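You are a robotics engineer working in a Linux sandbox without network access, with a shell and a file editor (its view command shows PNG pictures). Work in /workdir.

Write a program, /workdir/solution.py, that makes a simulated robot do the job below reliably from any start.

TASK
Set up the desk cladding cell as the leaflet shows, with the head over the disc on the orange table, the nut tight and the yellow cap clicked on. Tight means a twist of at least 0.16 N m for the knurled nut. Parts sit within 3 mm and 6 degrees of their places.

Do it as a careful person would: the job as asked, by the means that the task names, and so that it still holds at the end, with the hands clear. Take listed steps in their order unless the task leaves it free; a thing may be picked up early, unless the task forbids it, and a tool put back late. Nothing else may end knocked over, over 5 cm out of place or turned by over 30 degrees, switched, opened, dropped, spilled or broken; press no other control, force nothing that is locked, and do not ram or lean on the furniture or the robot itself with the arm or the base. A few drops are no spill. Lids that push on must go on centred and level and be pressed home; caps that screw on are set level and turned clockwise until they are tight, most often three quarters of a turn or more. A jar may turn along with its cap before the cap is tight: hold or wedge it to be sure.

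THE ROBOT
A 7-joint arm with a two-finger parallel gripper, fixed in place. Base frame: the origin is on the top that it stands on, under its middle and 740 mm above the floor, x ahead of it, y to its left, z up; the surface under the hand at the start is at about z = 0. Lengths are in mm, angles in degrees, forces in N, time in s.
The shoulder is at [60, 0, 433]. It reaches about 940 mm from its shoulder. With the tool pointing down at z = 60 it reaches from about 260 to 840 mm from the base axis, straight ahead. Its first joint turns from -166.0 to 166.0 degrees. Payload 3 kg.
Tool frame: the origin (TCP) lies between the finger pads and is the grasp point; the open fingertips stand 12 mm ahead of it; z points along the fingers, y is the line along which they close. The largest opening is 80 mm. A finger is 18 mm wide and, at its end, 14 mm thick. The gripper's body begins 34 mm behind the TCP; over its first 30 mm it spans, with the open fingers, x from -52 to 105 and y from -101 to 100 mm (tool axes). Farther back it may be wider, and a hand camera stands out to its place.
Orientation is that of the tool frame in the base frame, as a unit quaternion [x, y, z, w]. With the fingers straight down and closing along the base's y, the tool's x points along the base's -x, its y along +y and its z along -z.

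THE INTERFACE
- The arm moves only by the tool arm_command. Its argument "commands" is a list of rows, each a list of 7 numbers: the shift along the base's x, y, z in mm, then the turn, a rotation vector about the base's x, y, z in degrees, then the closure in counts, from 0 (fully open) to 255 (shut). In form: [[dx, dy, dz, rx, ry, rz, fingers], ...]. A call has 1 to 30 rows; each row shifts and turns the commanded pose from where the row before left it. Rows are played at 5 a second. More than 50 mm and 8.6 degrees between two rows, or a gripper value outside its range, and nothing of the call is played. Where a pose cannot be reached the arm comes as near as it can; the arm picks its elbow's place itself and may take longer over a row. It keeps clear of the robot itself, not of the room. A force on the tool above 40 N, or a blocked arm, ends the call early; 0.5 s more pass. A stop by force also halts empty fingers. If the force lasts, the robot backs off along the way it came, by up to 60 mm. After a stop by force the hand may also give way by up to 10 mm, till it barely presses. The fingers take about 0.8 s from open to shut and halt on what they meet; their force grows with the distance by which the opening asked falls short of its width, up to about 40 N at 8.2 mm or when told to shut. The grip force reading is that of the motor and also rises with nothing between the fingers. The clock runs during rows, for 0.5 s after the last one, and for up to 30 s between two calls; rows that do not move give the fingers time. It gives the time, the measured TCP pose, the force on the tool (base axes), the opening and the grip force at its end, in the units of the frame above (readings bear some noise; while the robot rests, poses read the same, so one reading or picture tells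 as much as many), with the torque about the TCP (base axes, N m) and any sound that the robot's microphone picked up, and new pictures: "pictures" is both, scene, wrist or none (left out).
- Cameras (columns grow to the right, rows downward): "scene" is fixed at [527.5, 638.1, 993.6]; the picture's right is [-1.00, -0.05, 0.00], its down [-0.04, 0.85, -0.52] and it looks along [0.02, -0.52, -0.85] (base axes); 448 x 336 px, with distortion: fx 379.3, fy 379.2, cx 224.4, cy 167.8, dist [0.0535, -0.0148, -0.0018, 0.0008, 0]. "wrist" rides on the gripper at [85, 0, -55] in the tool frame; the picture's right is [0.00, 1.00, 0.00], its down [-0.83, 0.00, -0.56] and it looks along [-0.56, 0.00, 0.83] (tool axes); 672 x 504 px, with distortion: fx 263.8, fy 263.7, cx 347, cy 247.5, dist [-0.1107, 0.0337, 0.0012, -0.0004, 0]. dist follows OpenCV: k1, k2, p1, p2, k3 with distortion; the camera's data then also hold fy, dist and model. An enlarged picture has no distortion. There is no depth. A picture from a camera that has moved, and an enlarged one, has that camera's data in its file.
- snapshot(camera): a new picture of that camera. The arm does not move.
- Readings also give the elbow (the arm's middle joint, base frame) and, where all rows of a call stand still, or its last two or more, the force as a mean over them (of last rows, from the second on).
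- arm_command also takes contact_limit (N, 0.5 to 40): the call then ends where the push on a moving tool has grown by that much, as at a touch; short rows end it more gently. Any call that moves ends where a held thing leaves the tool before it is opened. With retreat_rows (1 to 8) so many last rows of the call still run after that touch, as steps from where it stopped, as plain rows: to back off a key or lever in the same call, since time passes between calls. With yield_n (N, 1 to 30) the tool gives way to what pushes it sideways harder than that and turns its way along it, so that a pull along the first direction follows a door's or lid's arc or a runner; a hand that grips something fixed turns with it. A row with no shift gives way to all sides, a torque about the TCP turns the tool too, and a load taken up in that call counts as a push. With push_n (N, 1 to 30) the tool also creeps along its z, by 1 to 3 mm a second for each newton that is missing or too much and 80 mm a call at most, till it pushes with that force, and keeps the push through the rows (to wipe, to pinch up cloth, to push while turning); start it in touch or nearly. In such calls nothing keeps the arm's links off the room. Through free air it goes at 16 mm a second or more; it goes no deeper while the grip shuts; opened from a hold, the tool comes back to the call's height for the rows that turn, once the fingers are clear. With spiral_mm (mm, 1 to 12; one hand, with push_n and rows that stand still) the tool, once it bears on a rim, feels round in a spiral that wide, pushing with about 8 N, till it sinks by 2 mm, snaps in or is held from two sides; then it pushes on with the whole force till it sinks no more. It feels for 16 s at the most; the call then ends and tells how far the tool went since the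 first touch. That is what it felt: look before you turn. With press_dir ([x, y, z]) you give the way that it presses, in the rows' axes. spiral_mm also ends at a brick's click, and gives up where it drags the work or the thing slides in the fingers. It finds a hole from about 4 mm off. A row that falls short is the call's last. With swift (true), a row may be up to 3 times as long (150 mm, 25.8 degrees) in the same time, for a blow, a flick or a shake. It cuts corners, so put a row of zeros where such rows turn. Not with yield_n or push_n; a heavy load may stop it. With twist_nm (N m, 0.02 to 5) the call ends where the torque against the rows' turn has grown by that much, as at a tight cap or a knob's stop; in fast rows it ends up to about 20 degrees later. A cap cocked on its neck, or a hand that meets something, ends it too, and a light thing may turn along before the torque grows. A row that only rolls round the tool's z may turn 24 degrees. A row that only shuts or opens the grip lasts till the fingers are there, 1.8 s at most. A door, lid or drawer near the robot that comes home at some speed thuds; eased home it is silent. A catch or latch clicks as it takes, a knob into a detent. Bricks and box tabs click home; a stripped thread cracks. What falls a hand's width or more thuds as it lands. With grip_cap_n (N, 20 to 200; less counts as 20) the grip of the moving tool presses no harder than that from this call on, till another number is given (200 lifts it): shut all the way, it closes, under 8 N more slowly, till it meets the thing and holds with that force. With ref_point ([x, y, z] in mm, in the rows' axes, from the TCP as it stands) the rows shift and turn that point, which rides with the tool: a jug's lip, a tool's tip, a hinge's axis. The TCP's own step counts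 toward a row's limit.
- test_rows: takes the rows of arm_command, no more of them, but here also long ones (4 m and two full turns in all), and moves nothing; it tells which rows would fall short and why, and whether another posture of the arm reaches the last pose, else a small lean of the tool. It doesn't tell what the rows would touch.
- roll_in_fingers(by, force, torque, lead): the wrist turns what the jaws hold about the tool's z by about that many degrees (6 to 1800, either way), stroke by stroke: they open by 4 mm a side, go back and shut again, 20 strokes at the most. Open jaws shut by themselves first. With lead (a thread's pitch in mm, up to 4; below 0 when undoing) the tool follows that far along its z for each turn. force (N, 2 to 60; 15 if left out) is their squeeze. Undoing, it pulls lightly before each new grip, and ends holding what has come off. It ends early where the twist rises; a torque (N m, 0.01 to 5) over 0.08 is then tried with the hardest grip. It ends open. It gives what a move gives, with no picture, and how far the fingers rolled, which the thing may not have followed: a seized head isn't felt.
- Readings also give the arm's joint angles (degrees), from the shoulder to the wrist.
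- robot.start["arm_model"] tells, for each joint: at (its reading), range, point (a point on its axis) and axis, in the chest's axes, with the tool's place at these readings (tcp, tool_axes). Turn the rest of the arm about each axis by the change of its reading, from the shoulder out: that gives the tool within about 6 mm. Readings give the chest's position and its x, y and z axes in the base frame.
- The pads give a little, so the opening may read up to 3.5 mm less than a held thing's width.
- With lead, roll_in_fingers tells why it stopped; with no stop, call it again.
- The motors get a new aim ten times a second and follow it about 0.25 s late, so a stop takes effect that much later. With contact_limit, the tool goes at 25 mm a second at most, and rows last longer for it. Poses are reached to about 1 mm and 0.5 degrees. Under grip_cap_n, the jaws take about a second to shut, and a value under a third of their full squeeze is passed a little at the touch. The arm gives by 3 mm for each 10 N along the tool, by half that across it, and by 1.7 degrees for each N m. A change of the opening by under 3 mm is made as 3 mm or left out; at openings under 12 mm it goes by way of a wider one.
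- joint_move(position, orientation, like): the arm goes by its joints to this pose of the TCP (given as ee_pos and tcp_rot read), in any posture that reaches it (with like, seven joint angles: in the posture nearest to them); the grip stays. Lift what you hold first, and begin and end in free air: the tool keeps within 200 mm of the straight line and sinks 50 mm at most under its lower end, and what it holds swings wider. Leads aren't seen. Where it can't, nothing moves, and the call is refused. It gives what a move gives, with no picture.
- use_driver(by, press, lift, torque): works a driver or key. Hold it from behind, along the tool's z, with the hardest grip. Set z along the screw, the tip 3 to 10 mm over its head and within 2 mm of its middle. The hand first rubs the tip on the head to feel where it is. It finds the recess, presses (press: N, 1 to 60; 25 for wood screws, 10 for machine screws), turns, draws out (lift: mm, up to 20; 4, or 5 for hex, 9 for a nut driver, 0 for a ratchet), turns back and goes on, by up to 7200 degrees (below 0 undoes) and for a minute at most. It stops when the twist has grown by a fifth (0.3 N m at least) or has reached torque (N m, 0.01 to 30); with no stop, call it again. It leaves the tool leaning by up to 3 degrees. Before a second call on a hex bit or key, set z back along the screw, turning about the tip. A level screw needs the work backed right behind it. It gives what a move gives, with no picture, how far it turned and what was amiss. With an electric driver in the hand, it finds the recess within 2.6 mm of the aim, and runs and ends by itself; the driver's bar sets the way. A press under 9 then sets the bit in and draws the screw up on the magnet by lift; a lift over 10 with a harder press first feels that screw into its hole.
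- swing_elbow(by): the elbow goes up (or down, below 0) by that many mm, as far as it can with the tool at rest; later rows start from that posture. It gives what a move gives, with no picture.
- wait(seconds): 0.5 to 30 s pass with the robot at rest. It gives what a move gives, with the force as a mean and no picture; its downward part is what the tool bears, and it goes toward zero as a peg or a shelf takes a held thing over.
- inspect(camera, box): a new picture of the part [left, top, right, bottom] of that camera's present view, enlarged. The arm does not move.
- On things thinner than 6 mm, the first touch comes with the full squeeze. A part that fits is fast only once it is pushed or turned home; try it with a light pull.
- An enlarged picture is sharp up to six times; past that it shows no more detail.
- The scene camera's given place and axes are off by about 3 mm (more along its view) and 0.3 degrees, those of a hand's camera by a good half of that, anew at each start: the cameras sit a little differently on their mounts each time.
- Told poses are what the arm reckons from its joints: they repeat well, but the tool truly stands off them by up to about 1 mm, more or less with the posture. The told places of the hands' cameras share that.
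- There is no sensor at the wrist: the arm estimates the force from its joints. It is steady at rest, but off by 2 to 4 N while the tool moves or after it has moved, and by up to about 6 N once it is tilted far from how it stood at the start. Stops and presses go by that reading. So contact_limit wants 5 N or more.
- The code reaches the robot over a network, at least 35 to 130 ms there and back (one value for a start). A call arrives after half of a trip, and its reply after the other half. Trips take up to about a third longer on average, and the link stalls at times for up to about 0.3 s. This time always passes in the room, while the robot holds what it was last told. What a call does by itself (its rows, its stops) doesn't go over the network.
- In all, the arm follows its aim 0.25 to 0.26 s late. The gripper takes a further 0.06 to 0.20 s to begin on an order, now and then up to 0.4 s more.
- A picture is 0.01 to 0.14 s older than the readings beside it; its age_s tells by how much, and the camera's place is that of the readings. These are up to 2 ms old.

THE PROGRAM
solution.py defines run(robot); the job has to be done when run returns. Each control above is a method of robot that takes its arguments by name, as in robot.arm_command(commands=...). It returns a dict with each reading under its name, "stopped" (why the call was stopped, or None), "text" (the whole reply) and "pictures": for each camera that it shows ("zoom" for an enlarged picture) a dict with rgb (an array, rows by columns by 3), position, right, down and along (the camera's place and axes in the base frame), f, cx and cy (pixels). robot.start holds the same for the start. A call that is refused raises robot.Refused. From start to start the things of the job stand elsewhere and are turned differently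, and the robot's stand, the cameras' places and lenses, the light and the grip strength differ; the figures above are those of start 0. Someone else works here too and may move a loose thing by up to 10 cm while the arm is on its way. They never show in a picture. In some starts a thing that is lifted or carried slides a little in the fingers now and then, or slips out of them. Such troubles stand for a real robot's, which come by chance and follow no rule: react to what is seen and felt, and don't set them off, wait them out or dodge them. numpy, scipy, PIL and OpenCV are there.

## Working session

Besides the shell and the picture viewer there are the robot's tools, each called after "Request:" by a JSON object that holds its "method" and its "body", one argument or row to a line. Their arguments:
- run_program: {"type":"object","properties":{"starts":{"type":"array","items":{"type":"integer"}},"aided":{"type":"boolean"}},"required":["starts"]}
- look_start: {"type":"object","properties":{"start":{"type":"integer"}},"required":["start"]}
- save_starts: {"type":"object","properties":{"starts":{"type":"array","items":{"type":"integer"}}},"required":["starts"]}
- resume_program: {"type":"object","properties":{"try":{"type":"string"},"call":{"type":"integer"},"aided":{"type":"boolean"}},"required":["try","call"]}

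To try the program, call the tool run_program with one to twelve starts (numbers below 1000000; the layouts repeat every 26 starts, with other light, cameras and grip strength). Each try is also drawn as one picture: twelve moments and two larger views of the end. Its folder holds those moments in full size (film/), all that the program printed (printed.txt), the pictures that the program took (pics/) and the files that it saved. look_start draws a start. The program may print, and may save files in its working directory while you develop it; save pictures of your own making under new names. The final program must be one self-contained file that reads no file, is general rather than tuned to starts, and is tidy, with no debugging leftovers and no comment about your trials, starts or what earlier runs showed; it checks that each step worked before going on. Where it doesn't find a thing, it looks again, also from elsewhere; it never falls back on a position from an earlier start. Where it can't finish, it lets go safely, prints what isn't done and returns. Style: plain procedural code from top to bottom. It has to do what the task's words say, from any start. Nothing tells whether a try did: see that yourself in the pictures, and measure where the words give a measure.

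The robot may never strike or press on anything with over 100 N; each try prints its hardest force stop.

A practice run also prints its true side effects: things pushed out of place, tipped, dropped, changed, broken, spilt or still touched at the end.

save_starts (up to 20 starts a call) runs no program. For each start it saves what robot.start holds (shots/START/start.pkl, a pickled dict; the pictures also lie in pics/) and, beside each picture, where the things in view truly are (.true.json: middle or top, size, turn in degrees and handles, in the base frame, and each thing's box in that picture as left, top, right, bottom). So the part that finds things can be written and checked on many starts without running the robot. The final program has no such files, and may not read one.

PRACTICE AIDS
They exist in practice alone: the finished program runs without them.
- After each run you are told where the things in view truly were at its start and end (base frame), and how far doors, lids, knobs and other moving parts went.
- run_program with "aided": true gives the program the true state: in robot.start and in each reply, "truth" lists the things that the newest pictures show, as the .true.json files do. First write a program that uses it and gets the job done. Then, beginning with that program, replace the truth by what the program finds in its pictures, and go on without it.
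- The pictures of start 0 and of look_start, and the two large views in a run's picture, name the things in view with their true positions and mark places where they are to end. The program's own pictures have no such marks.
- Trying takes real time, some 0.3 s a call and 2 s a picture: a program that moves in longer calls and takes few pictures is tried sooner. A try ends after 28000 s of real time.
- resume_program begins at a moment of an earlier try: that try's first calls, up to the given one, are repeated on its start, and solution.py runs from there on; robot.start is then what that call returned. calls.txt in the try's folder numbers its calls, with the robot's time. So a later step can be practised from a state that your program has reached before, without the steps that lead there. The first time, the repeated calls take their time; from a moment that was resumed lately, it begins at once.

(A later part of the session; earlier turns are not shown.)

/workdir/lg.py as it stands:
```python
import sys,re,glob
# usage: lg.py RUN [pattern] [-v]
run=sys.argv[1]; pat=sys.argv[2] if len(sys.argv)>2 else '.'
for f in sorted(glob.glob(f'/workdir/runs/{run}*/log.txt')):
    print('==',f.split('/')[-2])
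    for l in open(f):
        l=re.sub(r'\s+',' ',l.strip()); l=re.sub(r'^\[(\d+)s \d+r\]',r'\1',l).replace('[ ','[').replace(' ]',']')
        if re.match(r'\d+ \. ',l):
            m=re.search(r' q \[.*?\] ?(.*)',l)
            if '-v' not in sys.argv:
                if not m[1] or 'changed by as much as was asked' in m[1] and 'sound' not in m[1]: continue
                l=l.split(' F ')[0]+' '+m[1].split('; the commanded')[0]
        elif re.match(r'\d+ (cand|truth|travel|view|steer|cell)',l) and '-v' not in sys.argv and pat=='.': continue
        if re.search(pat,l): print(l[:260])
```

Request:
{"method": "run_program", "body": {
  "starts": [0,2],
  "aided": true
}}

```text
start 0: the program ran to its end; ended at 303 s after 252 calls; force stops 0; side effects: none; picture: runs/011_start0/film.png
truly, at the start (base frame, mm): workpiece disc middle [571.0, 160.0, 9.0], turned 64.0 degrees; small die block middle [788.0, 310.0, 12.0], turned 57.0 degrees; height collar middle [670.0, -109.0, 11.0], turned 56.0 degrees; head arm middle [667.0, 284.0, 11.0], turned 40.0 degrees; powder nozzle middle [588.0, -25.0, 43.0], turned -173.0 degrees; head body middle [483.0, 335.0, 24.0], turned 131.0 degrees; lens barrel middle [663.0, 83.0, 26.0], turned -135.0 degrees; green screen panel middle [277.0, -182.0, 69.0], turned -45.0 degrees; green screen panel middle [238.0, -222.0, 69.0], turned -45.0 degrees; green screen panel middle [317.0, -143.0, 69.0], turned -45.0 degrees; gold spatter guard middle [356.0, -103.0, 32.0], turned -45.0 degrees; knurled nut middle [580.0, 247.0, 8.0], turned -36.0 degrees; yellow dust cap middle [367.0, 295.0, 8.0], turned 176.0 degrees
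truly, at the end (base frame, mm): workpiece disc middle [478.0, 70.0, 47.0], turned -32.0 degrees; small die block middle [793.0, 311.0, 12.0], turned 58.0 degrees; height collar middle [670.0, -109.0, 11.0], turned 56.0 degrees; head arm middle [667.0, 284.0, 11.0], turned 40.0 degrees; head body middle [483.0, 335.0, 24.0], turned 131.0 degrees; lens barrel middle [663.0, 83.0, 26.0], turned -135.0 degrees; green screen panel middle [317.0, -143.0, 69.0], turned -45.0 degrees; gold spatter guard middle [356.0, -103.0, 32.0], turned -45.0 degrees; knurled nut middle [580.0, 247.0, 8.0], turned -36.0 degrees; yellow dust cap middle [367.0, 295.0, 8.0], turned 176.0 degrees; leaflet middle [919.0, 30.0, 133.0], turned -136.0 degrees
Trying again: there is no clear way for the arm
Trying again: there is no clear way for the arm
Trying again: there is no clear way for the arm
Trying again: there is no clear way for the arm
Trying again: there is no clear way for the arm
Trying again: there is no clear way for the arm
Trying again: there is no clear way for the arm
Trying again: there is no clear way for the arm
Trying again: there is no clear way for the arm
Not done: the block could not be put in its place

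start 2: the program ran to its end; ended at 738 s after 380 calls; force stops 0; side effects: cell screen front is still touched; picture: runs/011_start2/film.png
truly, at the start (base frame, mm): workpiece disc middle [402.0, -166.0, 9.0], turned -6.0 degrees; small die block middle [574.0, -287.0, 12.0], turned 97.0 degrees; height collar middle [693.0, -389.0, 11.0], turned -151.0 degrees; head arm middle [692.0, -130.0, 11.0], turned 156.0 degrees; powder nozzle middle [498.0, -250.0, 43.0], turned 4.0 degrees; head body middle [565.0, -487.0, 24.0], turned -104.0 degrees; lens barrel middle [437.0, -319.0, 22.0], turned -7.0 degrees; green screen panel middle [-33.0, -325.0, 69.0], turned -90.0 degrees; green screen panel middle [-89.0, -325.0, 69.0], turned -90.0 degrees; green screen panel middle [23.0, -325.0, 69.0], turned -90.0 degrees; gold spatter guard middle [79.0, -325.0, 32.0], turned -90.0 degrees; knurled nut middle [648.0, -251.0, 8.0], turned 144.0 degrees; yellow dust cap middle [550.0, -158.0, 8.0], turned 143.0 degrees
truly, at the end (base frame, mm): small die block middle [207.0, -288.0, 50.0], turned 180.0 degrees; height collar middle [289.0, -368.0, 111.0], turned 135.0 degrees; head arm middle [288.0, -328.0, 132.0], turned 180.0 degrees; powder nozzle middle [288.0, -288.0, 111.0], turned 42.0 degrees; head body middle [289.0, -287.0, 168.0], turned -80.0 degrees; lens barrel middle [288.0, -287.0, 204.0], turned 24.0 degrees; green screen panel middle [249.0, -408.0, 71.0], turned 180.0 degrees; green screen panel middle [145.0, -310.0, 71.0], turned -90.0 degrees; green screen panel middle [355.0, -309.0, 71.0], turned -90.0 degrees; gold spatter guard middle [22.0, -326.0, 39.0], turned -90.0 degrees; knurled nut middle [288.0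, -368.0, 152.0], turned 46.0 degrees; yellow dust cap middle [288.0, -286.0, 226.0], turned 169.0 degrees
Trying again: the body does not sit right
Trying again: the body does not sit right
Trying again: there is no clear way for the arm
Not done: the arm stopped 5 mm short: None
```

```bash
cd /workdir; python3 lg.py 011_start0
```

```text
== 011_start0
16 calibration 0.78 [1.09 -0.46 -1.91 -0.08 0.25 0.15] [86.45 -0.15 -55.29]
31 plan disc to cell final cost 0.0 0.0 0.0 grip [0. 0. 17.] leans [0, 0] askew [0, 0] drop 0.0
47 part disc share 0.81 0.83 moved [0.39 0.92 0.15] [-0.36 0.61 0.03]
49 part disc share 0.77 0.8 moved [-0.27 0.17 -0.06] [0.44 0.12 -0.03]
53 grip disc 55.6 54.7 [-0.6 -0.6 0.6]
61 held disc share 0.71 moved [-0.83 0.01 -0.22] [-0.06 1.21 0.]
61 host cell share 0.79 moved [-0.15 0.81 0.12] [-0.1 -0.06 0.07]
62 held disc share 0.7 moved [0.06 -0.06 -0.02] [-0.06 0.04 0.]
62 host cell share 0.81 moved [0.02 -0.09 -0.] [-0.12 -0.04 -0.03]
68 short 0.1 off [-0.26 0.07] [0. 0. -3.1]
70 part disc share 0.93 0.96 moved [-0.39 -1.5 0.59] [0.08 -0. 0.]
70 seated disc 1.66 0.08
70 plan block to cell final cost 0.6 0.23 0.36 grip [0. 0. 18.] leans [10, 10] askew [0, 0] drop 0.0
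78 part block share 0.77 0.78 moved [0.78 0.81 0.99] [-0.4 -0.03 -0.06]
81 part block share 0.8 0.85 moved [0.09 -0.04 -0.27] [0.58 0.2 0.5]
84 grip block 56 56.0 [0.1 -1. 0.1]
86 TROUBLE there is no clear way for the arm
91 held block share 0.82 moved [0.41 -0. 0.37] [0.03 -0.17 0.06]
92 held block share 0.84 moved [0.04 -0. -0.01] [0.04 -0. 0.06]
96 short 0.39 off [0.65 0.13] [1.1 0.5 -0.2]
99 part block share 0.8 0.81 moved [-0.24 -0.04 -0.82] [-0.37 0.28 -0.07]
99 plan block to cell final cost 0.6 0.23 0.36 grip [0. 0. 18.] leans [10, 10] askew [0, 0] drop 0.0
103 part block share 0.74 0.75 moved [0.22 0.24 0.49] [-0.43 -0.24 -0.2]
106 part block share 0.78 0.8 moved [0.06 -0.07 0.27] [0.15 0.08 0.02]
109 grip block 56 56.0 [0.5 -0.5 -0.4]
110 TROUBLE there is no clear way for the arm
115 held block share 0.83 moved [0.12 0.04 0.02] [-0.09 -0.63 -0.03]
117 held block share 0.83 moved [-0.05 0. -0.02] [-0.09 -0.02 -0.02]
120 short 0.95 off [0.53 -0.32] [1.9 0.1 0.]
124 part block share 0.78 0.79 moved [-0.48 -0.01 -0.32] [-0.07 0.4 0.32]
124 plan block to cell final cost 0.6 0.23 0.36 grip [0. 0. 18.] leans [10, 10] askew [0, 0] drop 0.0
128 part block share 0.8 0.81 moved [0.07 0.07 -0.12] [-0.33 -0.35 -0.28]
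131 part block share 0.8 0.81 moved [0.13 0.09 0.07] [0.1 -0.09 -0.02]
134 grip block 56 56.0 [0.1 -0.2 0.]
136 TROUBLE there is no clear way for the arm
141 held block share 0.82 moved [0.03 0.05 -0.31] [-0.02 -0.49 -0.06]
142 held block share 0.83 moved [0.09 -0.03 -0.06] [-0.07 -0.02 -0.04]
146 short 0.59 off [0.72 -0.12] [-0.7 0.3 -0.2]
150 part block share 0.79 0.8 moved [0.18 0.12 -0.83] [-0.3 -0.18 -0.12]
150 plan block to cell final cost 0.6 0.23 0.36 grip [0. 0. 18.] leans [10, 10] askew [0, 0] drop 0.0
154 part block share 0.78 0.79 moved [-0.22 0.12 0.19] [-0.06 0.51 0.27]
157 part block share 0.77 0.78 moved [0.08 0.02 -0.04] [0.17 -0.33 0.03]
160 grip block 56 56.0 [0.9 -0.8 1.]
162 TROUBLE there is no clear way for the arm
167 held block share 0.79 moved [0.22 0.05 -0.2] [-0.1 -0.32 0.1]
169 held block share 0.82 moved [0.02 -0.01 -0.03] [-0.03 0.03 0.06]
173 short 0.63 off [0.77 0.04] [-0.5 -0.9 1.2]
176 part block share 0.8 0.81 moved [-0.4 0.03 -0.99] [-0.16 0.32 -0.17]
176 plan block to cell final cost 0.61 0.25 0.36 grip [0. 0. 18.] leans [10, 10] askew [0, 0] drop 0.0
180 part block share 0.75 0.76 moved [0.49 -0.05 0.81] [-0.25 -0.47 -0.24]
183 part block share 0.78 0.79 moved [-0.03 -0.05 0.23] [0.1 0.13 0.09]
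186 grip block 56 56.0 [-0.6 -0.2 0.6]
188 TROUBLE there is no clear way for the arm
193 held block share 0.83 moved [0.04 0.02 0.12] [-0.09 -0.45 -0.04]
195 held block share 0.84 moved [-0.02 -0.01 0.01] [-0.1 0.06 -0.01]
198 short 1.01 off [0.49 0.36] [-0.2 -1.1 1.7]
202 part block share 0.79 0.8 moved [0.05 0.09 -0.22] [0.03 0.06 0.36]
202 plan block to cell final cost 0.62 0.26 0.36 grip [0. 0. 18.] leans [10, 10] askew [0, 0] drop 0.0
206 part block share 0.79 0.8 moved [0.61 0.12 0.54] [-0.3 -0.38 -0.4]
209 part block share 0.76 0.81 moved [-0.14 0.03 -0.58] [0.45 0.19 0.22]
213 grip block 56 56.0 [0.5 -0.3 0.9]
214 TROUBLE there is no clear way for the arm
219 held block share 0.8 moved [0.41 -0.01 -0.09] [-0. -0.18 -0.06]
221 held block share 0.83 moved [-0. 0.01 0.03] [-0.01 -0.07 -0.03]
225 short 0.06 off [0.85 -0.05] [1.1 0. -1.3]
228 part block share 0.77 0.77 moved [0.88 0.97 -0.46] [-0.48 -0.22 0.04]
228 plan block to cell final cost 0.66 0.3 0.36 grip [0. 0. 18.] leans [10, 10] askew [1, 0] drop 0.0
232 part block share 0.78 0.79 moved [-0.09 -0.12 0.31] [-0.14 0.04 -0.17]
234 part block share 0.79 0.8 moved [0.12 -0.02 0.15] [0.27 0.38 0.38]
238 grip block 56 56.0 [0.8 0.5 0.2]
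239 TROUBLE there is no clear way for the arm
244 held block share 0.81 moved [0.21 0.01 0.04] [-0.03 -0.42 0.07]
246 held block share 0.82 moved [0.03 -0.01 -0.01] [0. -0.02 0.04]
250 short 0.88 off [0.89 -0.06] [-0.8 -0.6 0.4]
254 part block share 0.8 0.81 moved [-0.71 0.01 -1.] [0.15 0.66 0.3]
254 plan block to cell final cost 0.85 0.48 0.36 grip [0. 0. 18.] leans [10, 10] askew [0, 0] drop 0.0
256 part block share 0.79 0.8 moved [-0.17 -0.42 -0.03] [-0.6 -0.28 -0.5]
259 part block share 0.78 0.79 moved [0.06 0.05 0.2] [0.04 -0.13 0.02]
262 grip block 56 56.0 [0.1 -1. 3.4]
263 TROUBLE there is no clear way for the arm
268 held block share 0.81 moved [-0.97 0.06 -0.22] [-0.13 -0.64 -0.04]
270 held block share 0.83 moved [0.06 -0. -0.04] [-0.17 0.1 0.01]
274 short 0.99 off [0.35 -0.03] [-1.1 0.4 -1.4]
277 part block share 0.79 0.8 moved [0.14 0.09 -0.73] [-0.23 -0.24 -0.05]
277 plan block to cell final cost 0.81 0.44 0.36 grip [0. 0. 18.] leans [10, 10] askew [0, 0] drop 0.0
280 part block share 0.78 0.79 moved [0.03 0.3 -0.31] [0.06 0.22 0.16]
283 part block share 0.78 0.79 moved [0.06 -0.12 0.3] [-0.01 -0.15 0.01]
286 grip block 56 56.0 [0.6 0.5 1.2]
288 TROUBLE there is no clear way for the arm
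292 held block share 0.81 moved [-0.04 0.02 -0.21] [-0. -0.49 -0.04]
294 held block share 0.83 moved [0.13 -0.01 -0.04] [-0.02 -0.03 -0.06]
298 short 0.52 off [0.43 0.54] [0.9 -0.2 0.1]
303 part block share 0.78 0.79 moved [-0.28 -0.05 -0.22] [-0.02 0.32 0.01]
```

```bash
cd /workdir && python3 lg.py 011_start2 | grep -v -E "^[0-9]+ (grip|part)" | cut -c1-200; tail -3 runs/011_start2/log.txt | cut -c1-200
```

```text
== 011_start2
16 calibration 0.72 [-3.6 -1.3 -0.06 -0.14 -0.06 0.03] [85.7 -2.5 -53.99]
29 plan disc to cell final cost 0.0 0.0 0.0 grip [0. 0. 17.] leans [0, 0] askew [0, 0] drop 0.0
55 held disc share 0.63 moved [-0.28 0.31 -0.] [-0.08 -0.29 -0.]
55 host cell share 0.74 moved [0.1 -0.03 -0.18] [-0.06 -0.06 -0.]
56 held disc share 0.67 moved [0.09 0.05 -0.02] [-0.07 0. -0.]
56 host cell share 0.74 moved [0.01 -0.15 -0.09] [-0.09 -0.06 -0.01]
61 short -0.35 off [-0.01 0.14] [1.3 -0.6 -2.4]
64 seated disc 0.88 0.32
64 plan block to cell final cost 1.96 1.45 0.5 grip [0. 0. 18.] leans [10, 10] askew [0, 0] drop 0.0
89 held block share 0.72 moved [-0.57 0.1 -0.07] [-0.12 0.51 0.06]
89 host cell share 0.76 moved [-0.13 -0.02 0.13] [-0.03 0.06 -0.07]
91 held block share 0.72 moved [-0.04 -0.04 0.06] [-0.04 0.04 0.01]
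91 host cell share 0.81 moved [0.15 0.05 -0.08] [-0.02 0.08 0.04]
96 short -0.38 off [0.12 0.21] [0.4 -1. -0.4]
98 seated block 0.7 0.37
98 plan collar to cell final cost 0.65 0.01 0.64 grip [0. 0. 19.] leans [0, 0] askew [0, 0] drop 6.4
122 held collar share 0.59 moved [-0.36 0.12 -0.87] [-0.04 1.82 0.]
122 host cell share 0.76 moved [-0.45 -0.02 0.07] [-0.01 -0.01 0.07]
124 held collar share 0.6 moved [0.01 0.1 -0.08] [0.01 0.21 -0.]
124 host cell share 0.77 moved [0.1 -0.11 0.03] [-0.03 0.02 -0.01]
135 short -1.73 off [0.84 0.39] [3.8 0.6 2.9]
138 seated collar 1.17 0.34
138 plan arm to cell final cost 0.0 0.0 0.0 grip [0. 10. 13.] leans [0, 0] askew [0, 0] drop 0.0
157 held arm share 0.85 moved [0.29 0.06 -0.23] [-0.01 0.12 -0.06]
157 host cell share 0.67 moved [0.09 -0.01 0.3] [-0.06 0.01 0.]
159 held arm share 0.86 moved [0.12 0. -0.06] [-0.03 0.02 -0.]
159 host cell share 0.68 moved [0.08 -0.08 -0.02] [-0.08 -0. -0.03]
166 short 18.36 off [0.6 0.] [0.6 -0.7 -1.]
169 . [288.1, -337.0, 137.1] the tool went since the first touch: [-0.2, 0.6, -19.4] stopped in row 5: it sank and bears again, or is held from two sides
169 after spiral [0.36 0.43 -1.2]
172 seated arm 1.63 1.66
172 plan nut to cell final cost 0.0 0.0 0.0 grip [0. 0. 11.5] leans [0, 0] askew [0, 0] drop 0.0
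191 held nut share 0.68 moved [-0.5 0.06 0.06] [-0.02 0.26 0.]
191 host cell share 0.66 moved [-0.42 -0.75 0.7] [0.08 -0.05 -0.36]
192 held nut share 0.7 moved [0.11 0.01 -0.09] [-0.01 0.16 0.]
192 host cell share 0.65 moved [-0.03 0.01 -0.1] [0.09 -0.05 0.03]
197 short 0.26 off [0.16 0.62] [-0.1 -0.2 4.6]
261 . [287.5, -368.0, 164.0] fingers rolled: 1160.0 strokes: 7
261 : [[1.0, 0.0, 0.0], [0.0, 1.0, 0.0], [0.0, 0.0, 1.0]]
fingers rolled: 1160.0
strokes: 7 ['stopped', 'text', 'time', 'ee_pos', 'tcp_rot', 'force', 'mean force', 'moment', 'opening', 'grip_force', 'joint angles', 'elbow', 'chest position', 'chest axes', 'fingers rolled', 'stroke
322 . [287.8, -368.3, 162.6] fingers rolled: 900.0 strokes: 6
322 : [[1.0, 0.0, 0.0], [0.0, 1.0, 0.0], [0.0, 0.0, 1.0]]
fingers rolled: 900.0
strokes: 6 ['stopped', 'text', 'time', 'ee_pos', 'tcp_rot', 'force', 'mean force', 'moment', 'opening', 'grip_force', 'joint angles', 'elbow', 'chest position', 'chest axes', 'fingers rolled', 'stroke
347 . [287.6, -367.8, 162.1] fingers rolled: 118.0 strokes: 3 stopped: the twist at the wrist rose to the torque asked for
347 : [[1.0, 0.0, 0.0], [0.0, 1.0, 0.0], [0.0, 0.0, 1.0]]
fingers rolled: 118.0
strokes: 3
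stopped: the twist at the wrist rose to the torque asked for ['stopped', 'text', 'time', 'ee_pos', 'tcp_rot', 'force', 'mean force', 'moment', 'opening', 'grip_force', 'joint angles', 'elbow', 'chest 
349 seated nut 1.45 0.5
349 plan nozzle to arm final cost 0.19 0.0 0.19 grip [0. 0. 85.] leans [0, 2] askew [0, -1] drop 0.0
366 held nozzle share 0.61 moved [0.12 0.15 -0.03] [-0.09 0.28 0.]
366 host arm share 0.7 moved [0.5 1.78 0.52] [0.75 0.54 -0.49]
368 held nozzle share 0.64 moved [0.13 0.02 -0.13] [-0.04 0.04 0.]
368 host arm share 0.7 moved [-0.79 -0.52 -0.02] [-0.03 0.56 -0.21]
383 short -0.05 off [0.33 -0.39] [-0.8 -0.7 -1.6]
386 seated nozzle 1.04 0.45
386 plan body to nozzle final cost 0.45 0.22 0.23 grip [0. 0. 36.] leans [9, 10] askew [0, 0] drop 0.0
407 held body share 0.63 moved [0.13 0.02 -0.57] [-0.01 0.11 -0.]
407 host nozzle share 0.53 moved [0.49 -0.53 -1.56] [0.39 0.11 0.01]
409 held body share 0.64 moved [0.03 0. -0.01] [0.05 0. 0.01]
409 host nozzle share 0.55 moved [0.14 -0.24 -0.7] [0.31 0.18 0.]
414 short 2.6 off [-0.43 0.56] [-0.5 0.1 1.8]
431 . [286.3, -285.4, 181.0] the tool went since the first touch: [-4.1, 3.5, -1.7]
431 after spiral [-4.55 4.08 0.7]
436 seated body 1.48 3.64
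436 TROUBLE the body does not sit right
437 plan body to nozzle final cost 0.37 0.14 0.24 grip [0. 0. 36.] leans [6, 10] askew [0, 0] drop 0.0
450 held body share 0.61 moved [-0.14 -0.03 0.11] [0.11 -0.1 0.02]
450 host nozzle share 0.56 moved [-2.86 0.97 -0.39] [-0.05 -0.29 -0.]
452 held body share 0.64 moved [0.05 -0.02 -0.03] [0.12 -0.02 0.02]
452 host nozzle share 0.54 moved [0.13 0.03 0.13] [0.03 -0.17 -0.]
457 short 2.52 off [0.55 -0.27] [0.1 1.2 2.8]
474 . [287.2, -284.8, 181.5] the tool went since the first touch: [-0.6, 4.1, -1.6]
474 after spiral [-0.77 3.82 0.72]
477 seated body 3.06 1.36
477 TROUBLE the body does not sit right
479 plan body to nozzle final cost 0.35 0.22 0.13 grip [0. 0. 36.] leans [1, 0] askew [0, 0] drop 0.0
495 held body share 0.58 moved [0.03 0.04 -0.76] [0.05 1.74 -0.]
495 host nozzle share 0.38 moved [1.12 1.67 1.3] [0.09 0.26 -0.]
497 held body share 0.6 moved [0.16 0.03 -0.07] [0.04 0.03 -0.]
497 host nozzle share 0.47 moved [-0.58 0.75 -0.49] [-1.39 -0.31 -0.01]
502 short 2.35 off [0.4 -0.73] [-0.4 0.5 1.9]
505 seated body 1.18 0.79
505 plan lens to body final cost 0.18 0.01 0.17 grip [0. 0. 27.] leans [0, 1] askew [0, -1] drop 0.0
524 held lens share 0.58 moved [-0.51 -0.06 -0.18] [0.08 -1.07 0.]
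524 host body share 0.66 moved [0.03 0.27 -0.58] [-0.58 0.13 0.]
526 held lens share 0.61 moved [0.44 0.05 -0.19] [-0.02 0.08 -0.]
526 host body share 0.65 moved [-0.03 -0.35 0.09] [-1.22 0.34 -0.02]
531 short 1.33 off [0.1 -0.33] [-1.4 1.9 6.5]
534 seated lens 0.99 1.31
534 plan cap to lens final cost 1.42 0.0 1.42 grip [0. 0. 11.5] leans [0, 1] askew [0, -1] drop 0.0
552 held cap share 0.78 moved [-0.39 0.05 0.02] [-0.05 -0. -0.]
552 host lens share 0.69 moved [-0.06 0.11 -0.41] [-0.26 -0.05 0.02]
554 held cap share 0.82 moved [0.12 0.02 -0.09] [-0.05 -0.17 -0.]
554 host lens share 0.7 moved [0.23 -0.36 0.23] [-1.39 0.01 -0.]
558 short -0.88 off [-0.37 -0.1] [1. -0.1 2.]
561 : [[1.0, 0.0, 0.0001], [0.0, 1.0, -0.0001], [-0.0001, 0.0001, 1.0]]
heard: snap
stopped in row 10: the force on the tool changed by as much as was asked; the commanded pose now lies on the row's line, as far along as the tool got ['stopped', 'text', 'time', 'ee_pos', 'tcp_rot', '
565 seated cap 1.4 0.78
565 plan panel 1 to plate final cost 1.99 0.23 0.0 grip [30. 0. 121.] leans [0, 0] askew [0, 0] drop 0.0
595 held panel 1 share 0.69 moved [-0.25 0.13 0.18] [-0.28 -0.13 -0.23]
595 host plate share 0.49 moved [-0.45 0.86 -1.13] [-0.03 0.03 0.27]
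597 held panel 1 share 0.64 moved [-0.17 0.18 0.12] [-0.17 -0.08 0.02]
597 host plate share 0.49 moved [0.04 0.01 0.27] [0.01 0.01 -0.02]
603 short 1.01 off [0.73 -0.01] [0.4 0.9 3.9]
606 seated panel 1 1.36 0.43
606 plan panel 2 to plate final cost 1.04 0.24 0.4 grip [10. 0. 107.] leans [10, 10] askew [0, 0] drop 0.0
633 held panel 2 share 0.56 moved [-0.14 -0.06 0.17] [-0.16 -0.56 0.02]
633 host plate share 0.54 moved [0.37 1.49 0.2] [-0.14 0.19 0.07]
634 held panel 2 share 0.49 moved [-0.1 0. 0.15] [-0.02 -0.03 -0.02]
634 host plate share 0.52 moved [0.07 0.51 0.01] [-0.29 0.41 0.02]
641 short -1.17 off [-0.95 -0.91] [0.9 -3.2 -0.6]
644 seated panel 2 1.05 1.07
644 plan guard to rack final cost 0.49 0.25 0.24 grip [0. 0. 34.] leans [10, 10] askew [0, 0] drop 0.0
667 held guard share 0.55 moved [-0.1 0.02 0.22] [-0.11 -0.11 -0.06]
667 host rack share 0.62 moved [1. -0.92 -0.44] [0.05 0.3 0.03]
668 held guard share 0.61 moved [-0.73 0.08 -0.17] [-0.08 0.73 0.02]
668 host rack share 0.61 moved [-0.06 -0.59 0.18] [-0.01 -0.07 -0.01]
675 short 0.27 off [0.07 0.15] [0.5 0. 3.9]
678 seated guard 1.0 0.21
678 plan panel 3 to plate final cost 0.67 0.25 0.42 grip [0. 0. 107.] leans [10, 10] askew [0, 0] drop 0.0
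701 held panel 3 share 0.56 moved [0.34 -0.03 0.15] [0.12 -0.12 -0.1]
701 host plate share 0.43 moved [-0.57 -0.5 0.35] [0.22 0.11 0.17]
703 held panel 3 share 0.65 moved [-0.05 0.05 0.22] [-0.01 -0.12 -0.02]
703 host plate share 0.44 moved [-0.64 0.32 0.21] [0.11 0.2 -0.15]
709 short -1.09 off [0.61 -0.33] [-0.3 -0.5 0.6]
712 seated panel 3 0.69 0.29
712 plan guard to plate final cost 3.38 0.08 2.5 grip [20. 0. 34.] leans [0, 0] askew [0, 0] drop 0.0
730 TROUBLE there is no clear way for the arm
733 held guard share 0.58 moved [-0.05 -0.24 0.14] [0.13 1.28 -0.29]
735 held guard share 0.63 moved [0.01 0.21 -0.03] [-0.05 1.22 0.22]
[737s 694r]    . [21.9, -345.1, 51.4] F [2.5, 1.6, 6.7] op 3.8 23.7 q [-99  34   3 157   4 -14 -10]
[737s 694r]    steer [-0.49 -0.32 -2.45] [-0.67  0.26  0.  ]
[738s 695r]    . [21.9, -345.2, 51.4] F [2.2, 4.9, 15.9] op 3.8 24.4 q [-99  34   3 157   4 -14 -10]
```

```bash
cd /workdir; ls; wc -l src/*
```

```text
build.py
build.sh
cellpar.pkl
cellpar2.pkl
dimfit.py
e1.py
e2.py
e3.py
e4.py
fit2.py
fitcell.py
flt.py
geo.py
kin.py
lg.py
mkthings.py
mont.py
off.py
pics
runs
shots
sol.py
solution.py
src
start0
t1.py
t2.py
t3.py
t4.py
t5.py
t6.py
t7.py
t8.py
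t9.py
tmp
tri.py
xlib.py
   30 src/05_debug.py
  201 src/10_geometry.py
  108 src/20_things.py
  233 src/30_arm.py
   97 src/40_pictures.py
  223 src/50_fitting.py
  160 src/60_planning.py
  192 src/70_handling.py
  136 src/80_job.py
 1380 total
```

```bash
cd /workdir; cat src/10_geometry.py src/20_things.py
```

```text
"""Sets up the desk cladding cell in the leaflet's order.

Every thing is a solid made of boxes and rods. Its edges are fitted to the hand camera's pictures,
grasps and paths are checked against a height map of the desk, and each part is measured once more
in the hand, over its place, and after it is let go. Lengths are in mm; poses are 4 x 4 matrices.
"""
from collections import namedtuple
from functools import lru_cache
from itertools import islice, product
from types import SimpleNamespace

import cv2
import numpy as np
from scipy.fft import fft2, ifft2
from scipy.linalg import block_diag
from scipy.ndimage import gaussian_filter
from scipy.spatial.transform import Rotation


class Trouble(Exception):
    """A step did not go as it should."""


Seat = namedtuple("Seat", "host at depth drop")
S = SimpleNamespace()
X, Y, Z = np.eye(3)


# ---------------------------------------------------------------- poses and solids

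def turn(axis, degrees):
    return Rotation.from_rotvec(np.radians(degrees) * np.asarray(axis, float)).as_matrix()


def pose(position=(0, 0, 0), rotation=None):
    T = np.eye(4)
    T[:3, 3] = position
    if rotation is not None:
        T[:3, :3] = rotation
    return T


def nudge(step):
    """The pose of a small step: a shift, then a rotation vector in degrees."""
    return pose(step[:3], turn(step[3:], 1))


def about(centre, step):
    return pose(centre) @ nudge(step) @ pose(-centre)


def lifted(T, height):
    return pose(Z * height) @ T


def apply(T, points):
    return np.asarray(points, float) @ T[:3, :3].T + T[:3, 3]


def unapply(T, points):
    return (np.asarray(points, float) - T[:3, 3]) @ T[:3, :3]


def unit(v):
    return v / (np.linalg.norm(v, axis=-1, keepdims=True) + 1e-9)


def angle(u, v):
    return np.degrees(np.arccos(np.clip(unit(u) @ unit(v), -1, 1)))


def rotation_between(A, B):
    """The rotation vector, in degrees and base axes, that turns pose A into pose B."""
    return Rotation.from_matrix(B[:3, :3] @ A[:3, :3].T).as_rotvec(degrees=True)


def swing(u, v):
    """The least rotation that takes direction u to direction v."""
    axis = np.cross(u, v)
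    if np.linalg.norm(axis) < 1e-6:
        axis = np.cross(u, X if abs(u[0]) < 0.9 else Y)
    return turn(unit(axis), angle(u, v))


def box(x, y, z0, z1, a, b, a1=None, b1=None, cut=False):
    """An upright box with half sizes a, b at its foot and a1, b1 at its top; a cut one is a hole."""
    return False, x, y, z0, z1, a, b, a1 or a, b1 or b, cut


def rod(x, y, z0, z1, r, r1=None, cut=False):
    return True, x, y, z0, z1, r, r, r1 or r, r1 or r, cut


def distance(shape, points):
    """Signed distance of points from a solid, below zero inside."""
    x, y, z = np.moveaxis(np.asarray(points, np.float32), -1, 0)
    solid = np.full(x.shape, 1e4, np.float32)
    hollow = solid.copy()
    for is_rod, cx, cy, z0, z1, a, b, a1, b1, cut in shape:
        dz = np.maximum(z0 - z, z - z1)
        if (a, b) != (a1, b1):
            share = np.clip((z - z0) / (z1 - z0), 0, 1)
            a, b = a + (a1 - a) * share, b + (b1 - b) * share
        if is_rod:
            side = np.hypot(x - cx, y - cy) - a
            outside = np.maximum(side, 0) ** 2
        else:
            dx, dy = np.abs(x - cx) - a, np.abs(y - cy) - b
            side, outside = np.maximum(dx, dy), np.maximum(dx, 0) ** 2 + np.maximum(dy, 0) ** 2
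        d = np.sqrt(outside + np.maximum(dz, 0) ** 2) + np.minimum(np.maximum(side, dz), 0)
        if cut:
            hollow = np.minimum(hollow, d)
        else:
            solid = np.minimum(solid, d)
    return np.maximum(solid, -hollow)


@lru_cache(None)
def skin(shape, step):
    """Points about a step apart on the faces of a solid, its holes taken as filled."""
    def spread(lo, hi):
        return np.linspace(lo, hi, int(np.ceil((hi - lo) / step)) + 1)

    points = []
    for is_rod, x, y, z0, z1, a0, b0, a1, b1, cut in shape:
        for z in [] if cut else spread(z0, z1):
            a, b = np.interp(z, (z0, z1), (a0, a1)), np.interp(z, (z0, z1), (b0, b1))
            if is_rod:
                rings = [(r, spread(0, 2 * np.pi * r) / r) for r in (spread(0.1, a) if z in (z0, z1) else [a])]
                u, v = np.concatenate([[r * np.cos(phi), r * np.sin(phi)] for r, phi in rings], 1)
            else:
                u, v = np.meshgrid(spread(-a, a), spread(-b, b))
                keep = (np.abs(u) == a) | (np.abs(v) == b) | (z in (z0, z1))
                u, v = u[keep], v[keep]
            points.append(np.stack([x + u, y + v, np.full(len(u), z)], 1))
    return np.concatenate(points)


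@lru_cache(None)
def middle(shape):
    points = skin(shape, 6)
    return (points.min(0) + points.max(0)) / 2


@lru_cache(None)
def radius(shape):
    return np.linalg.norm(skin(shape, 6) - middle(shape), axis=1).max()


def hidden(shape, points, eye):
    """Which points the solid hides from the eye, all in the solid's own frame."""
    length = np.linalg.norm(eye - points, axis=1)
    ray = unit(eye - points)
    along = np.full(len(points), 0.5)
    hit = np.zeros(len(points), bool)
    live = np.arange(len(points))
    for _ in range(70):
        if not len(live):
            break
        d = distance(shape, points[live] + ray[live] * along[live, None])
        hit[live[d < -0.2]] = True
        along[live] += np.maximum(d, np.minimum(0.5 + 0.1 * along[live], 2))
        live = live[(d >= -0.2) & (along[live] < length[live])]
    return hit


def edges(shape, eye, step):
    """Points on the edges and outlines of a solid that the eye sees, and the edges' directions."""
    points, directions = [], []

    def add_line(p, q):
        p, q = np.array(p, float), np.array(q, float)
        n = int(np.clip(np.linalg.norm(q - p) / step, 1, 50))
        points.append(p + (np.arange(n)[:, None] + 0.5) / n * (q - p))
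        directions.append(np.tile(unit(q - p), (n, 1)))

    for is_rod, x, y, z0, z1, a0, b0, a1, b1, cut in shape:
        for z, a, b in (z0, a0, b0), (z1, a1, b1):
            if is_rod:
                phi = np.linspace(0, 2 * np.pi, int(np.clip(2 * np.pi * a / step, 10, 120)), endpoint=False)
                points.append(np.stack([x + a * np.cos(phi), y + a * np.sin(phi), np.full(len(phi), z)], 1))
                directions.append(np.stack([-np.sin(phi), np.cos(phi), np.zeros(len(phi))], 1))
            else:
                for s in -1, 1:
                    add_line([x - a, y + s * b, z], [x + a, y + s * b, z])
                    add_line([x + s * a, y - b, z], [x + s * a, y + b, z])
        if is_rod:
            ratio = (a0 + (a1 - a0) * (eye[2] - z0) / (z1 - z0)) / (np.hypot(eye[0] - x, eye[1] - y) + 1e-6)
            sides = [] if cut or abs(ratio) > 0.98 else [-np.arccos(ratio), np.arccos(ratio)]
            phi = np.arctan2(eye[1] - y, eye[0] - x) + np.array(sides)
            corners = zip(np.cos(phi), np.sin(phi))
        else:
            corners = (-1, -1), (-1, 1), (1, -1), (1, 1)
        for u, v in corners:
            add_line([x + u * a0, y + v * b0, z0], [x + u * a1, y + v * b1, z1])
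    points, directions = np.concatenate(points), np.concatenate(directions)
    keep = np.abs(distance(shape, points)) < 0.15
    keep[keep] = ~hidden(shape, points[keep], eye)
    return points[keep], directions[keep]


# ---------------------------------------------------------------- the kit and the robot's hand
# The cell's frame: origin under the middle of its plate, x toward the post's side, y toward the disc's.

def rail(x, y, foot, along_x):
    def piece(z0, z1, length, width, mouth, cut):
        sizes = (length, width, length, mouth) if along_x else (width, length, mouth, length)
        return box(x, y, foot + z0, foot + z1, *sizes, cut=cut)

    return piece(0, 16, 89.6, 7.4, 7.4, False), piece(0, 12, 86.4, 2.8, 2.8, True), piece(12, 16, 86.4, 2.8, 4.4, True)


RACK_SLOTS = [pose([15, -172 - 56 * i, 6]) for i in range(4)]
TUBE = np.array([100, 312.5, 90.5])
SHAPES = {
    "cell": (box(-22, 0, 30, 44, 50, 80), rod(-22, 38, 38, 44, 28.7, cut=True), box(-22, -42, 38, 44, 28.7, 22.7, cut=True),
             rod(58, 38, 8, 16, 22), rod(58, 38, 16, 100, 17), box(58, 38, 100, 141, 8, 8),
             box(58, 38, 141, 143.5, 8, 8, 6, 6), rod(58, 38, 143.5, 158, 3.95)),
    "plate": (box(0, 0, 0, 8, 107.5, 116), *rail(98, 0, 8, False), *rail(-98, 0, 8, False),
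              *rail(0, 105, 8, True), *rail(0, -105, 8, True)),
    "rack": (box(15, -255.5, 0, 6, 95, 104.3), *(p for T in RACK_SLOTS for p in rail(*T[:3, 3], True))),
    "holder": (box(100, 243, 0, 14, 32, 98), rod(*TUBE[:2], 14, TUBE[2], 21), rod(*TUBE[:2], 14, TUBE[2], 17.2, cut=True),
               rod(100, 176.5, 4, 14, 14.6, cut=True), rod(100, 244.5, 4, 14, 11.6, cut=True)),
    "leaflet": (box(0, 0, 0, 297, 1, 210),),
    "stand": (box(-22, 45, 60, 100, 180, 172), rod(60, 0, 100, 500, 72), box(-20, 0, 100, 250, 80, 95),
              rod(-160, 170, 100, 1000, 45)),
    "disc": (rod(0, 0, 0, 18, 27.8),),
    "block": (box(0, 0, 0, 24, 22, 28), box(0, 12, 20, 24, 13.5, 8, cut=True), box(0, -12, 20, 24, 13.5, 8, cut=True)),
    "collar": (rod(0, 0, 0, 22, 17), rod(0, 0, 0, 22, 12, cut=True)),
    "arm": (box(0, 0, 0, 22, 22, 62), box(0, 40, 0, 22, 8.35, 8.35, cut=True), rod(0, -40, 0, 22, 16.5, cut=True)),
    "nut": (rod(0, 0, 0, 15, 13.85), rod(0, 0, 0, 15, 4.3, cut=True)),
    "nozzle": (rod(0, 0, 0, 52, 4.2, 16), rod(0, 0, 52, 74, 16), rod(0, 0, 74, 86, 20.9), rod(0, 0, 56, 86, 11.9, cut=True)),
    "body": (rod(0, 0, 0, 10, 11), rod(0, 0, 10, 48, 21.9), rod(0, 0, 37, 48, 14.45, cut=True), rod(0, 0, 0, 37, 6.9, cut=True)),
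    "lens": (rod(0, 0, 0, 10, 14), rod(0, 0, 10, 35, 18), rod(0, 0, 35, 44, 5.1)),
    "cap": (rod(0, 0, 0, 14.5, 9.5), rod(0, 0, 14.5, 16, 9.5, 8), rod(0, 0, 0, 11, 5.3, cut=True)),
    "guard": (box(0, 0, 0, 52, 85, 2),),
}
PANELS = ["panel 1", "panel 2", "panel 3"]
SHAPES.update({name: (box(0, 0, 0, 125, 85, 2),) for name in PANELS})
SHEETS = PANELS + ["guard"]
FIXED = ["cell", "plate", "rack", "holder"]
ROUND = ["disc", "collar", "nut", "nozzle", "body", "lens", "cap"]
LOOSE = ["disc", "block", "collar", "arm", "nut", "nozzle", "body", "lens", "cap"]

# The ways a part can rest on the desk, as rotation vectors; upright comes first.
UPRIGHT, ON_SIDE, ON_END, ON_HEAD = (0, 0, 0), (0, 90, 0), (90, 0, 0), (0, 180, 0)
ON_CONE, TIP_UP = (0, 77.3, 0), (0, 102, 0)
RESTS = {"disc": [UPRIGHT], "block": [UPRIGHT, ON_HEAD, ON_SIDE, ON_END], "collar": [UPRIGHT, ON_SIDE],
         "arm": [UPRIGHT, ON_SIDE], "nut": [UPRIGHT, ON_SIDE], "nozzle": [UPRIGHT, ON_CONE, ON_HEAD],
         "body": [UPRIGHT, ON_SIDE, ON_HEAD], "lens": [UPRIGHT, ON_SIDE, ON_HEAD], "cap": [UPRIGHT, ON_SIDE, ON_HEAD]}
LEANING = {"nozzle": [ON_SIDE, TIP_UP]}

# Bounds of redness, blueness and brightness against the picture's own, in logarithms.
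ANY = -9, 9
COLOURS = {"disc": ((-0.05, 0.25), (-0.25, 0.05), ANY), "block": ((-0.13, 0.15), (-0.2, 0.1), (-1.1, 9)),
           "collar": ((-0.15, 0.08), (-0.08, 0.14), (-0.85, 9)), "arm": ((0.2, 9), (-0.15, 0.25), ANY),
           "nut": ((-0.05, 0.3), (-0.9, -0.1), ANY), "nozzle": ((0.07, 0.5), (-0.5, 0), ANY),
           "body": ((-9, -0.08), (0.17, 9), ANY), "lens": ((-0.18, 0.15), (-0.1, 0.22), (-9, -0.45)),
           "cap": ((-0.05, 0.28), (-9, -0.3), ANY)}

# Where the pads' middle may hold a part: x, y, z, the turn of the jaws from the part's y, their width, and a cost.
# A rough grip serves only to set the part aside.
ROUGH = 5
GRIPS = {
    "disc": [(0, 0, 17, 0, 55.6, 0), (0, 0, 20.5, 0, 55.6, 0.5)],
    "block": [(0, 0, z, spin, width, cost) for z, cost in ((18, 0), (21.5, 0.3), (12, 1)) for spin, width in ((90, 44), (0, 56))],
    "collar": [(0, 0, 19, 0, 34, 0), (0, 0, 14, 0, 34, 0), (0, 0, 22, 0, 34, 0.8)],
    "arm": [(0, y, z, spin, 44, abs(y - 10) / 25 + (z - 13) / 8) for y in (10, 28, -10, 46, -30) for z in (13, 16, 22)
            for spin in (90, 270)] + [(0, -57.9, 13, spin, 8.2, ROUGH) for spin in (0, 180)],
    "nut": [(0, 0, 11.5, 0, 27.7, 0), (0, 0, 15, 0, 27.7, 0.5), (0, 0, 7.5, 0, 27.7, 0.5)],
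    "nozzle": [(0, 0, 85, 0, 41.8, 0), (0, 0, 80, 0, 41.8, 0), (0, 0, 60, 0, 32, 0), (0, 0, 14, 0, 18.8, ROUGH)],
    "body": [(0, 0, 36, 0, 43.8, 0), (0, 0, 28, 0, 43.8, 0.2), (0, 0, 44, 0, 43.8, 0.5)],
    "lens": [(0, 0, 27, 0, 36, 0), (0, 0, 23, 0, 36, 0.3), (0, 0, 33, 0, 36, 0.8)],
    "cap": [(0, 0, 11.5, 0, 19, 0), (0, 0, 15, 0, 19, 0.8), (0, 0, 7.5, 0, 19, 0.8)],
}
GRIPS.update({name: [(x, 0, SHAPES[name][0][4] - depth, 0, 4, abs(x) / 25 + (18 - depth) / 25)
                     for x in range(-70, 71, 10) for depth in (18, 9, 4)] for name in SHEETS})

# Seats: the thing that takes a part, the part's pose on it, how far it goes in, and from how high it may be let go.
SEATS = {
    "disc": ("cell", pose([-22, 38, 38]), 6, 0), "block": ("cell", pose([-22, -42, 38], turn(Z, 90)), 6, 0),
    "collar": ("cell", pose([58, 38, 100]), 58, 12), "arm": ("cell", pose([18, 38, 122], turn(Z, -90)), 36, 0),
    "nut": ("cell", pose([58, 38, 144]), 14, 0), "nozzle": ("arm", pose([0, -40, -52]), 74, 9),
    "body": ("nozzle", pose([0, 0, 76]), 10, 0), "lens": ("body", pose([0, 0, 38]), 10, 0),
    "cap": ("lens", pose([0, 0, 35]), 9, 0),
    "panel 1": ("plate", pose([0, 105, 8]), 16, 0), "panel 2": ("plate", pose([98, 0, 8], turn(Z, 90)), 16, 0),
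    "panel 3": ("plate", pose([0, -105, 8]), 16, 0), "guard": ("plate", pose([-98, 0, 8], turn(Z, 90)), 16, 12.5),
}
SEATS = {name: Seat(*entry) for name, entry in SEATS.items()}
LAST_BIT = {"nut": 7, "cap": 3}
IN_TUBE = Seat("holder", pose(TUBE - 74 * Z), 74, 30)
IN_RACK = [Seat("rack", slot, 16, 0) for slot in RACK_SLOTS]

WOBBLY_NOZZLE = (rod(0, 0, 0, 92, 28),)

PALM = (box(0, 0, -105, -34, 31, 101, 20, 101),)
HAND = PALM + (box(-41, 0, -83, -44, 11, 17), box(90, 0, -82, -46, 17, 13), box(52, 0, -98, -68, 24, 5),
               rod(0, 0, -165, -105, 45), box(0, -60, -147, -105, 36, 27))
PAD, JAW_ROOM = 3, 11
REGRASP = 4
DOWN = np.diag([-1.0, 1.0, -1.0])


def fingers(opening):
    pieces = (-6, 12, 0, 14.3, 9), (-15, -6, 9, 19, 10), (-24, -15, 14, 24.5, 10.5), (-34, -24, 12, 24.5, 11)
    return tuple(box(0, side * (round(opening) + inner + outer) / 2, z0, z1, width, (outer - inner) / 2)
                 for side in (-1, 1) for z0, z1, inner, outer, width in pieces)
```

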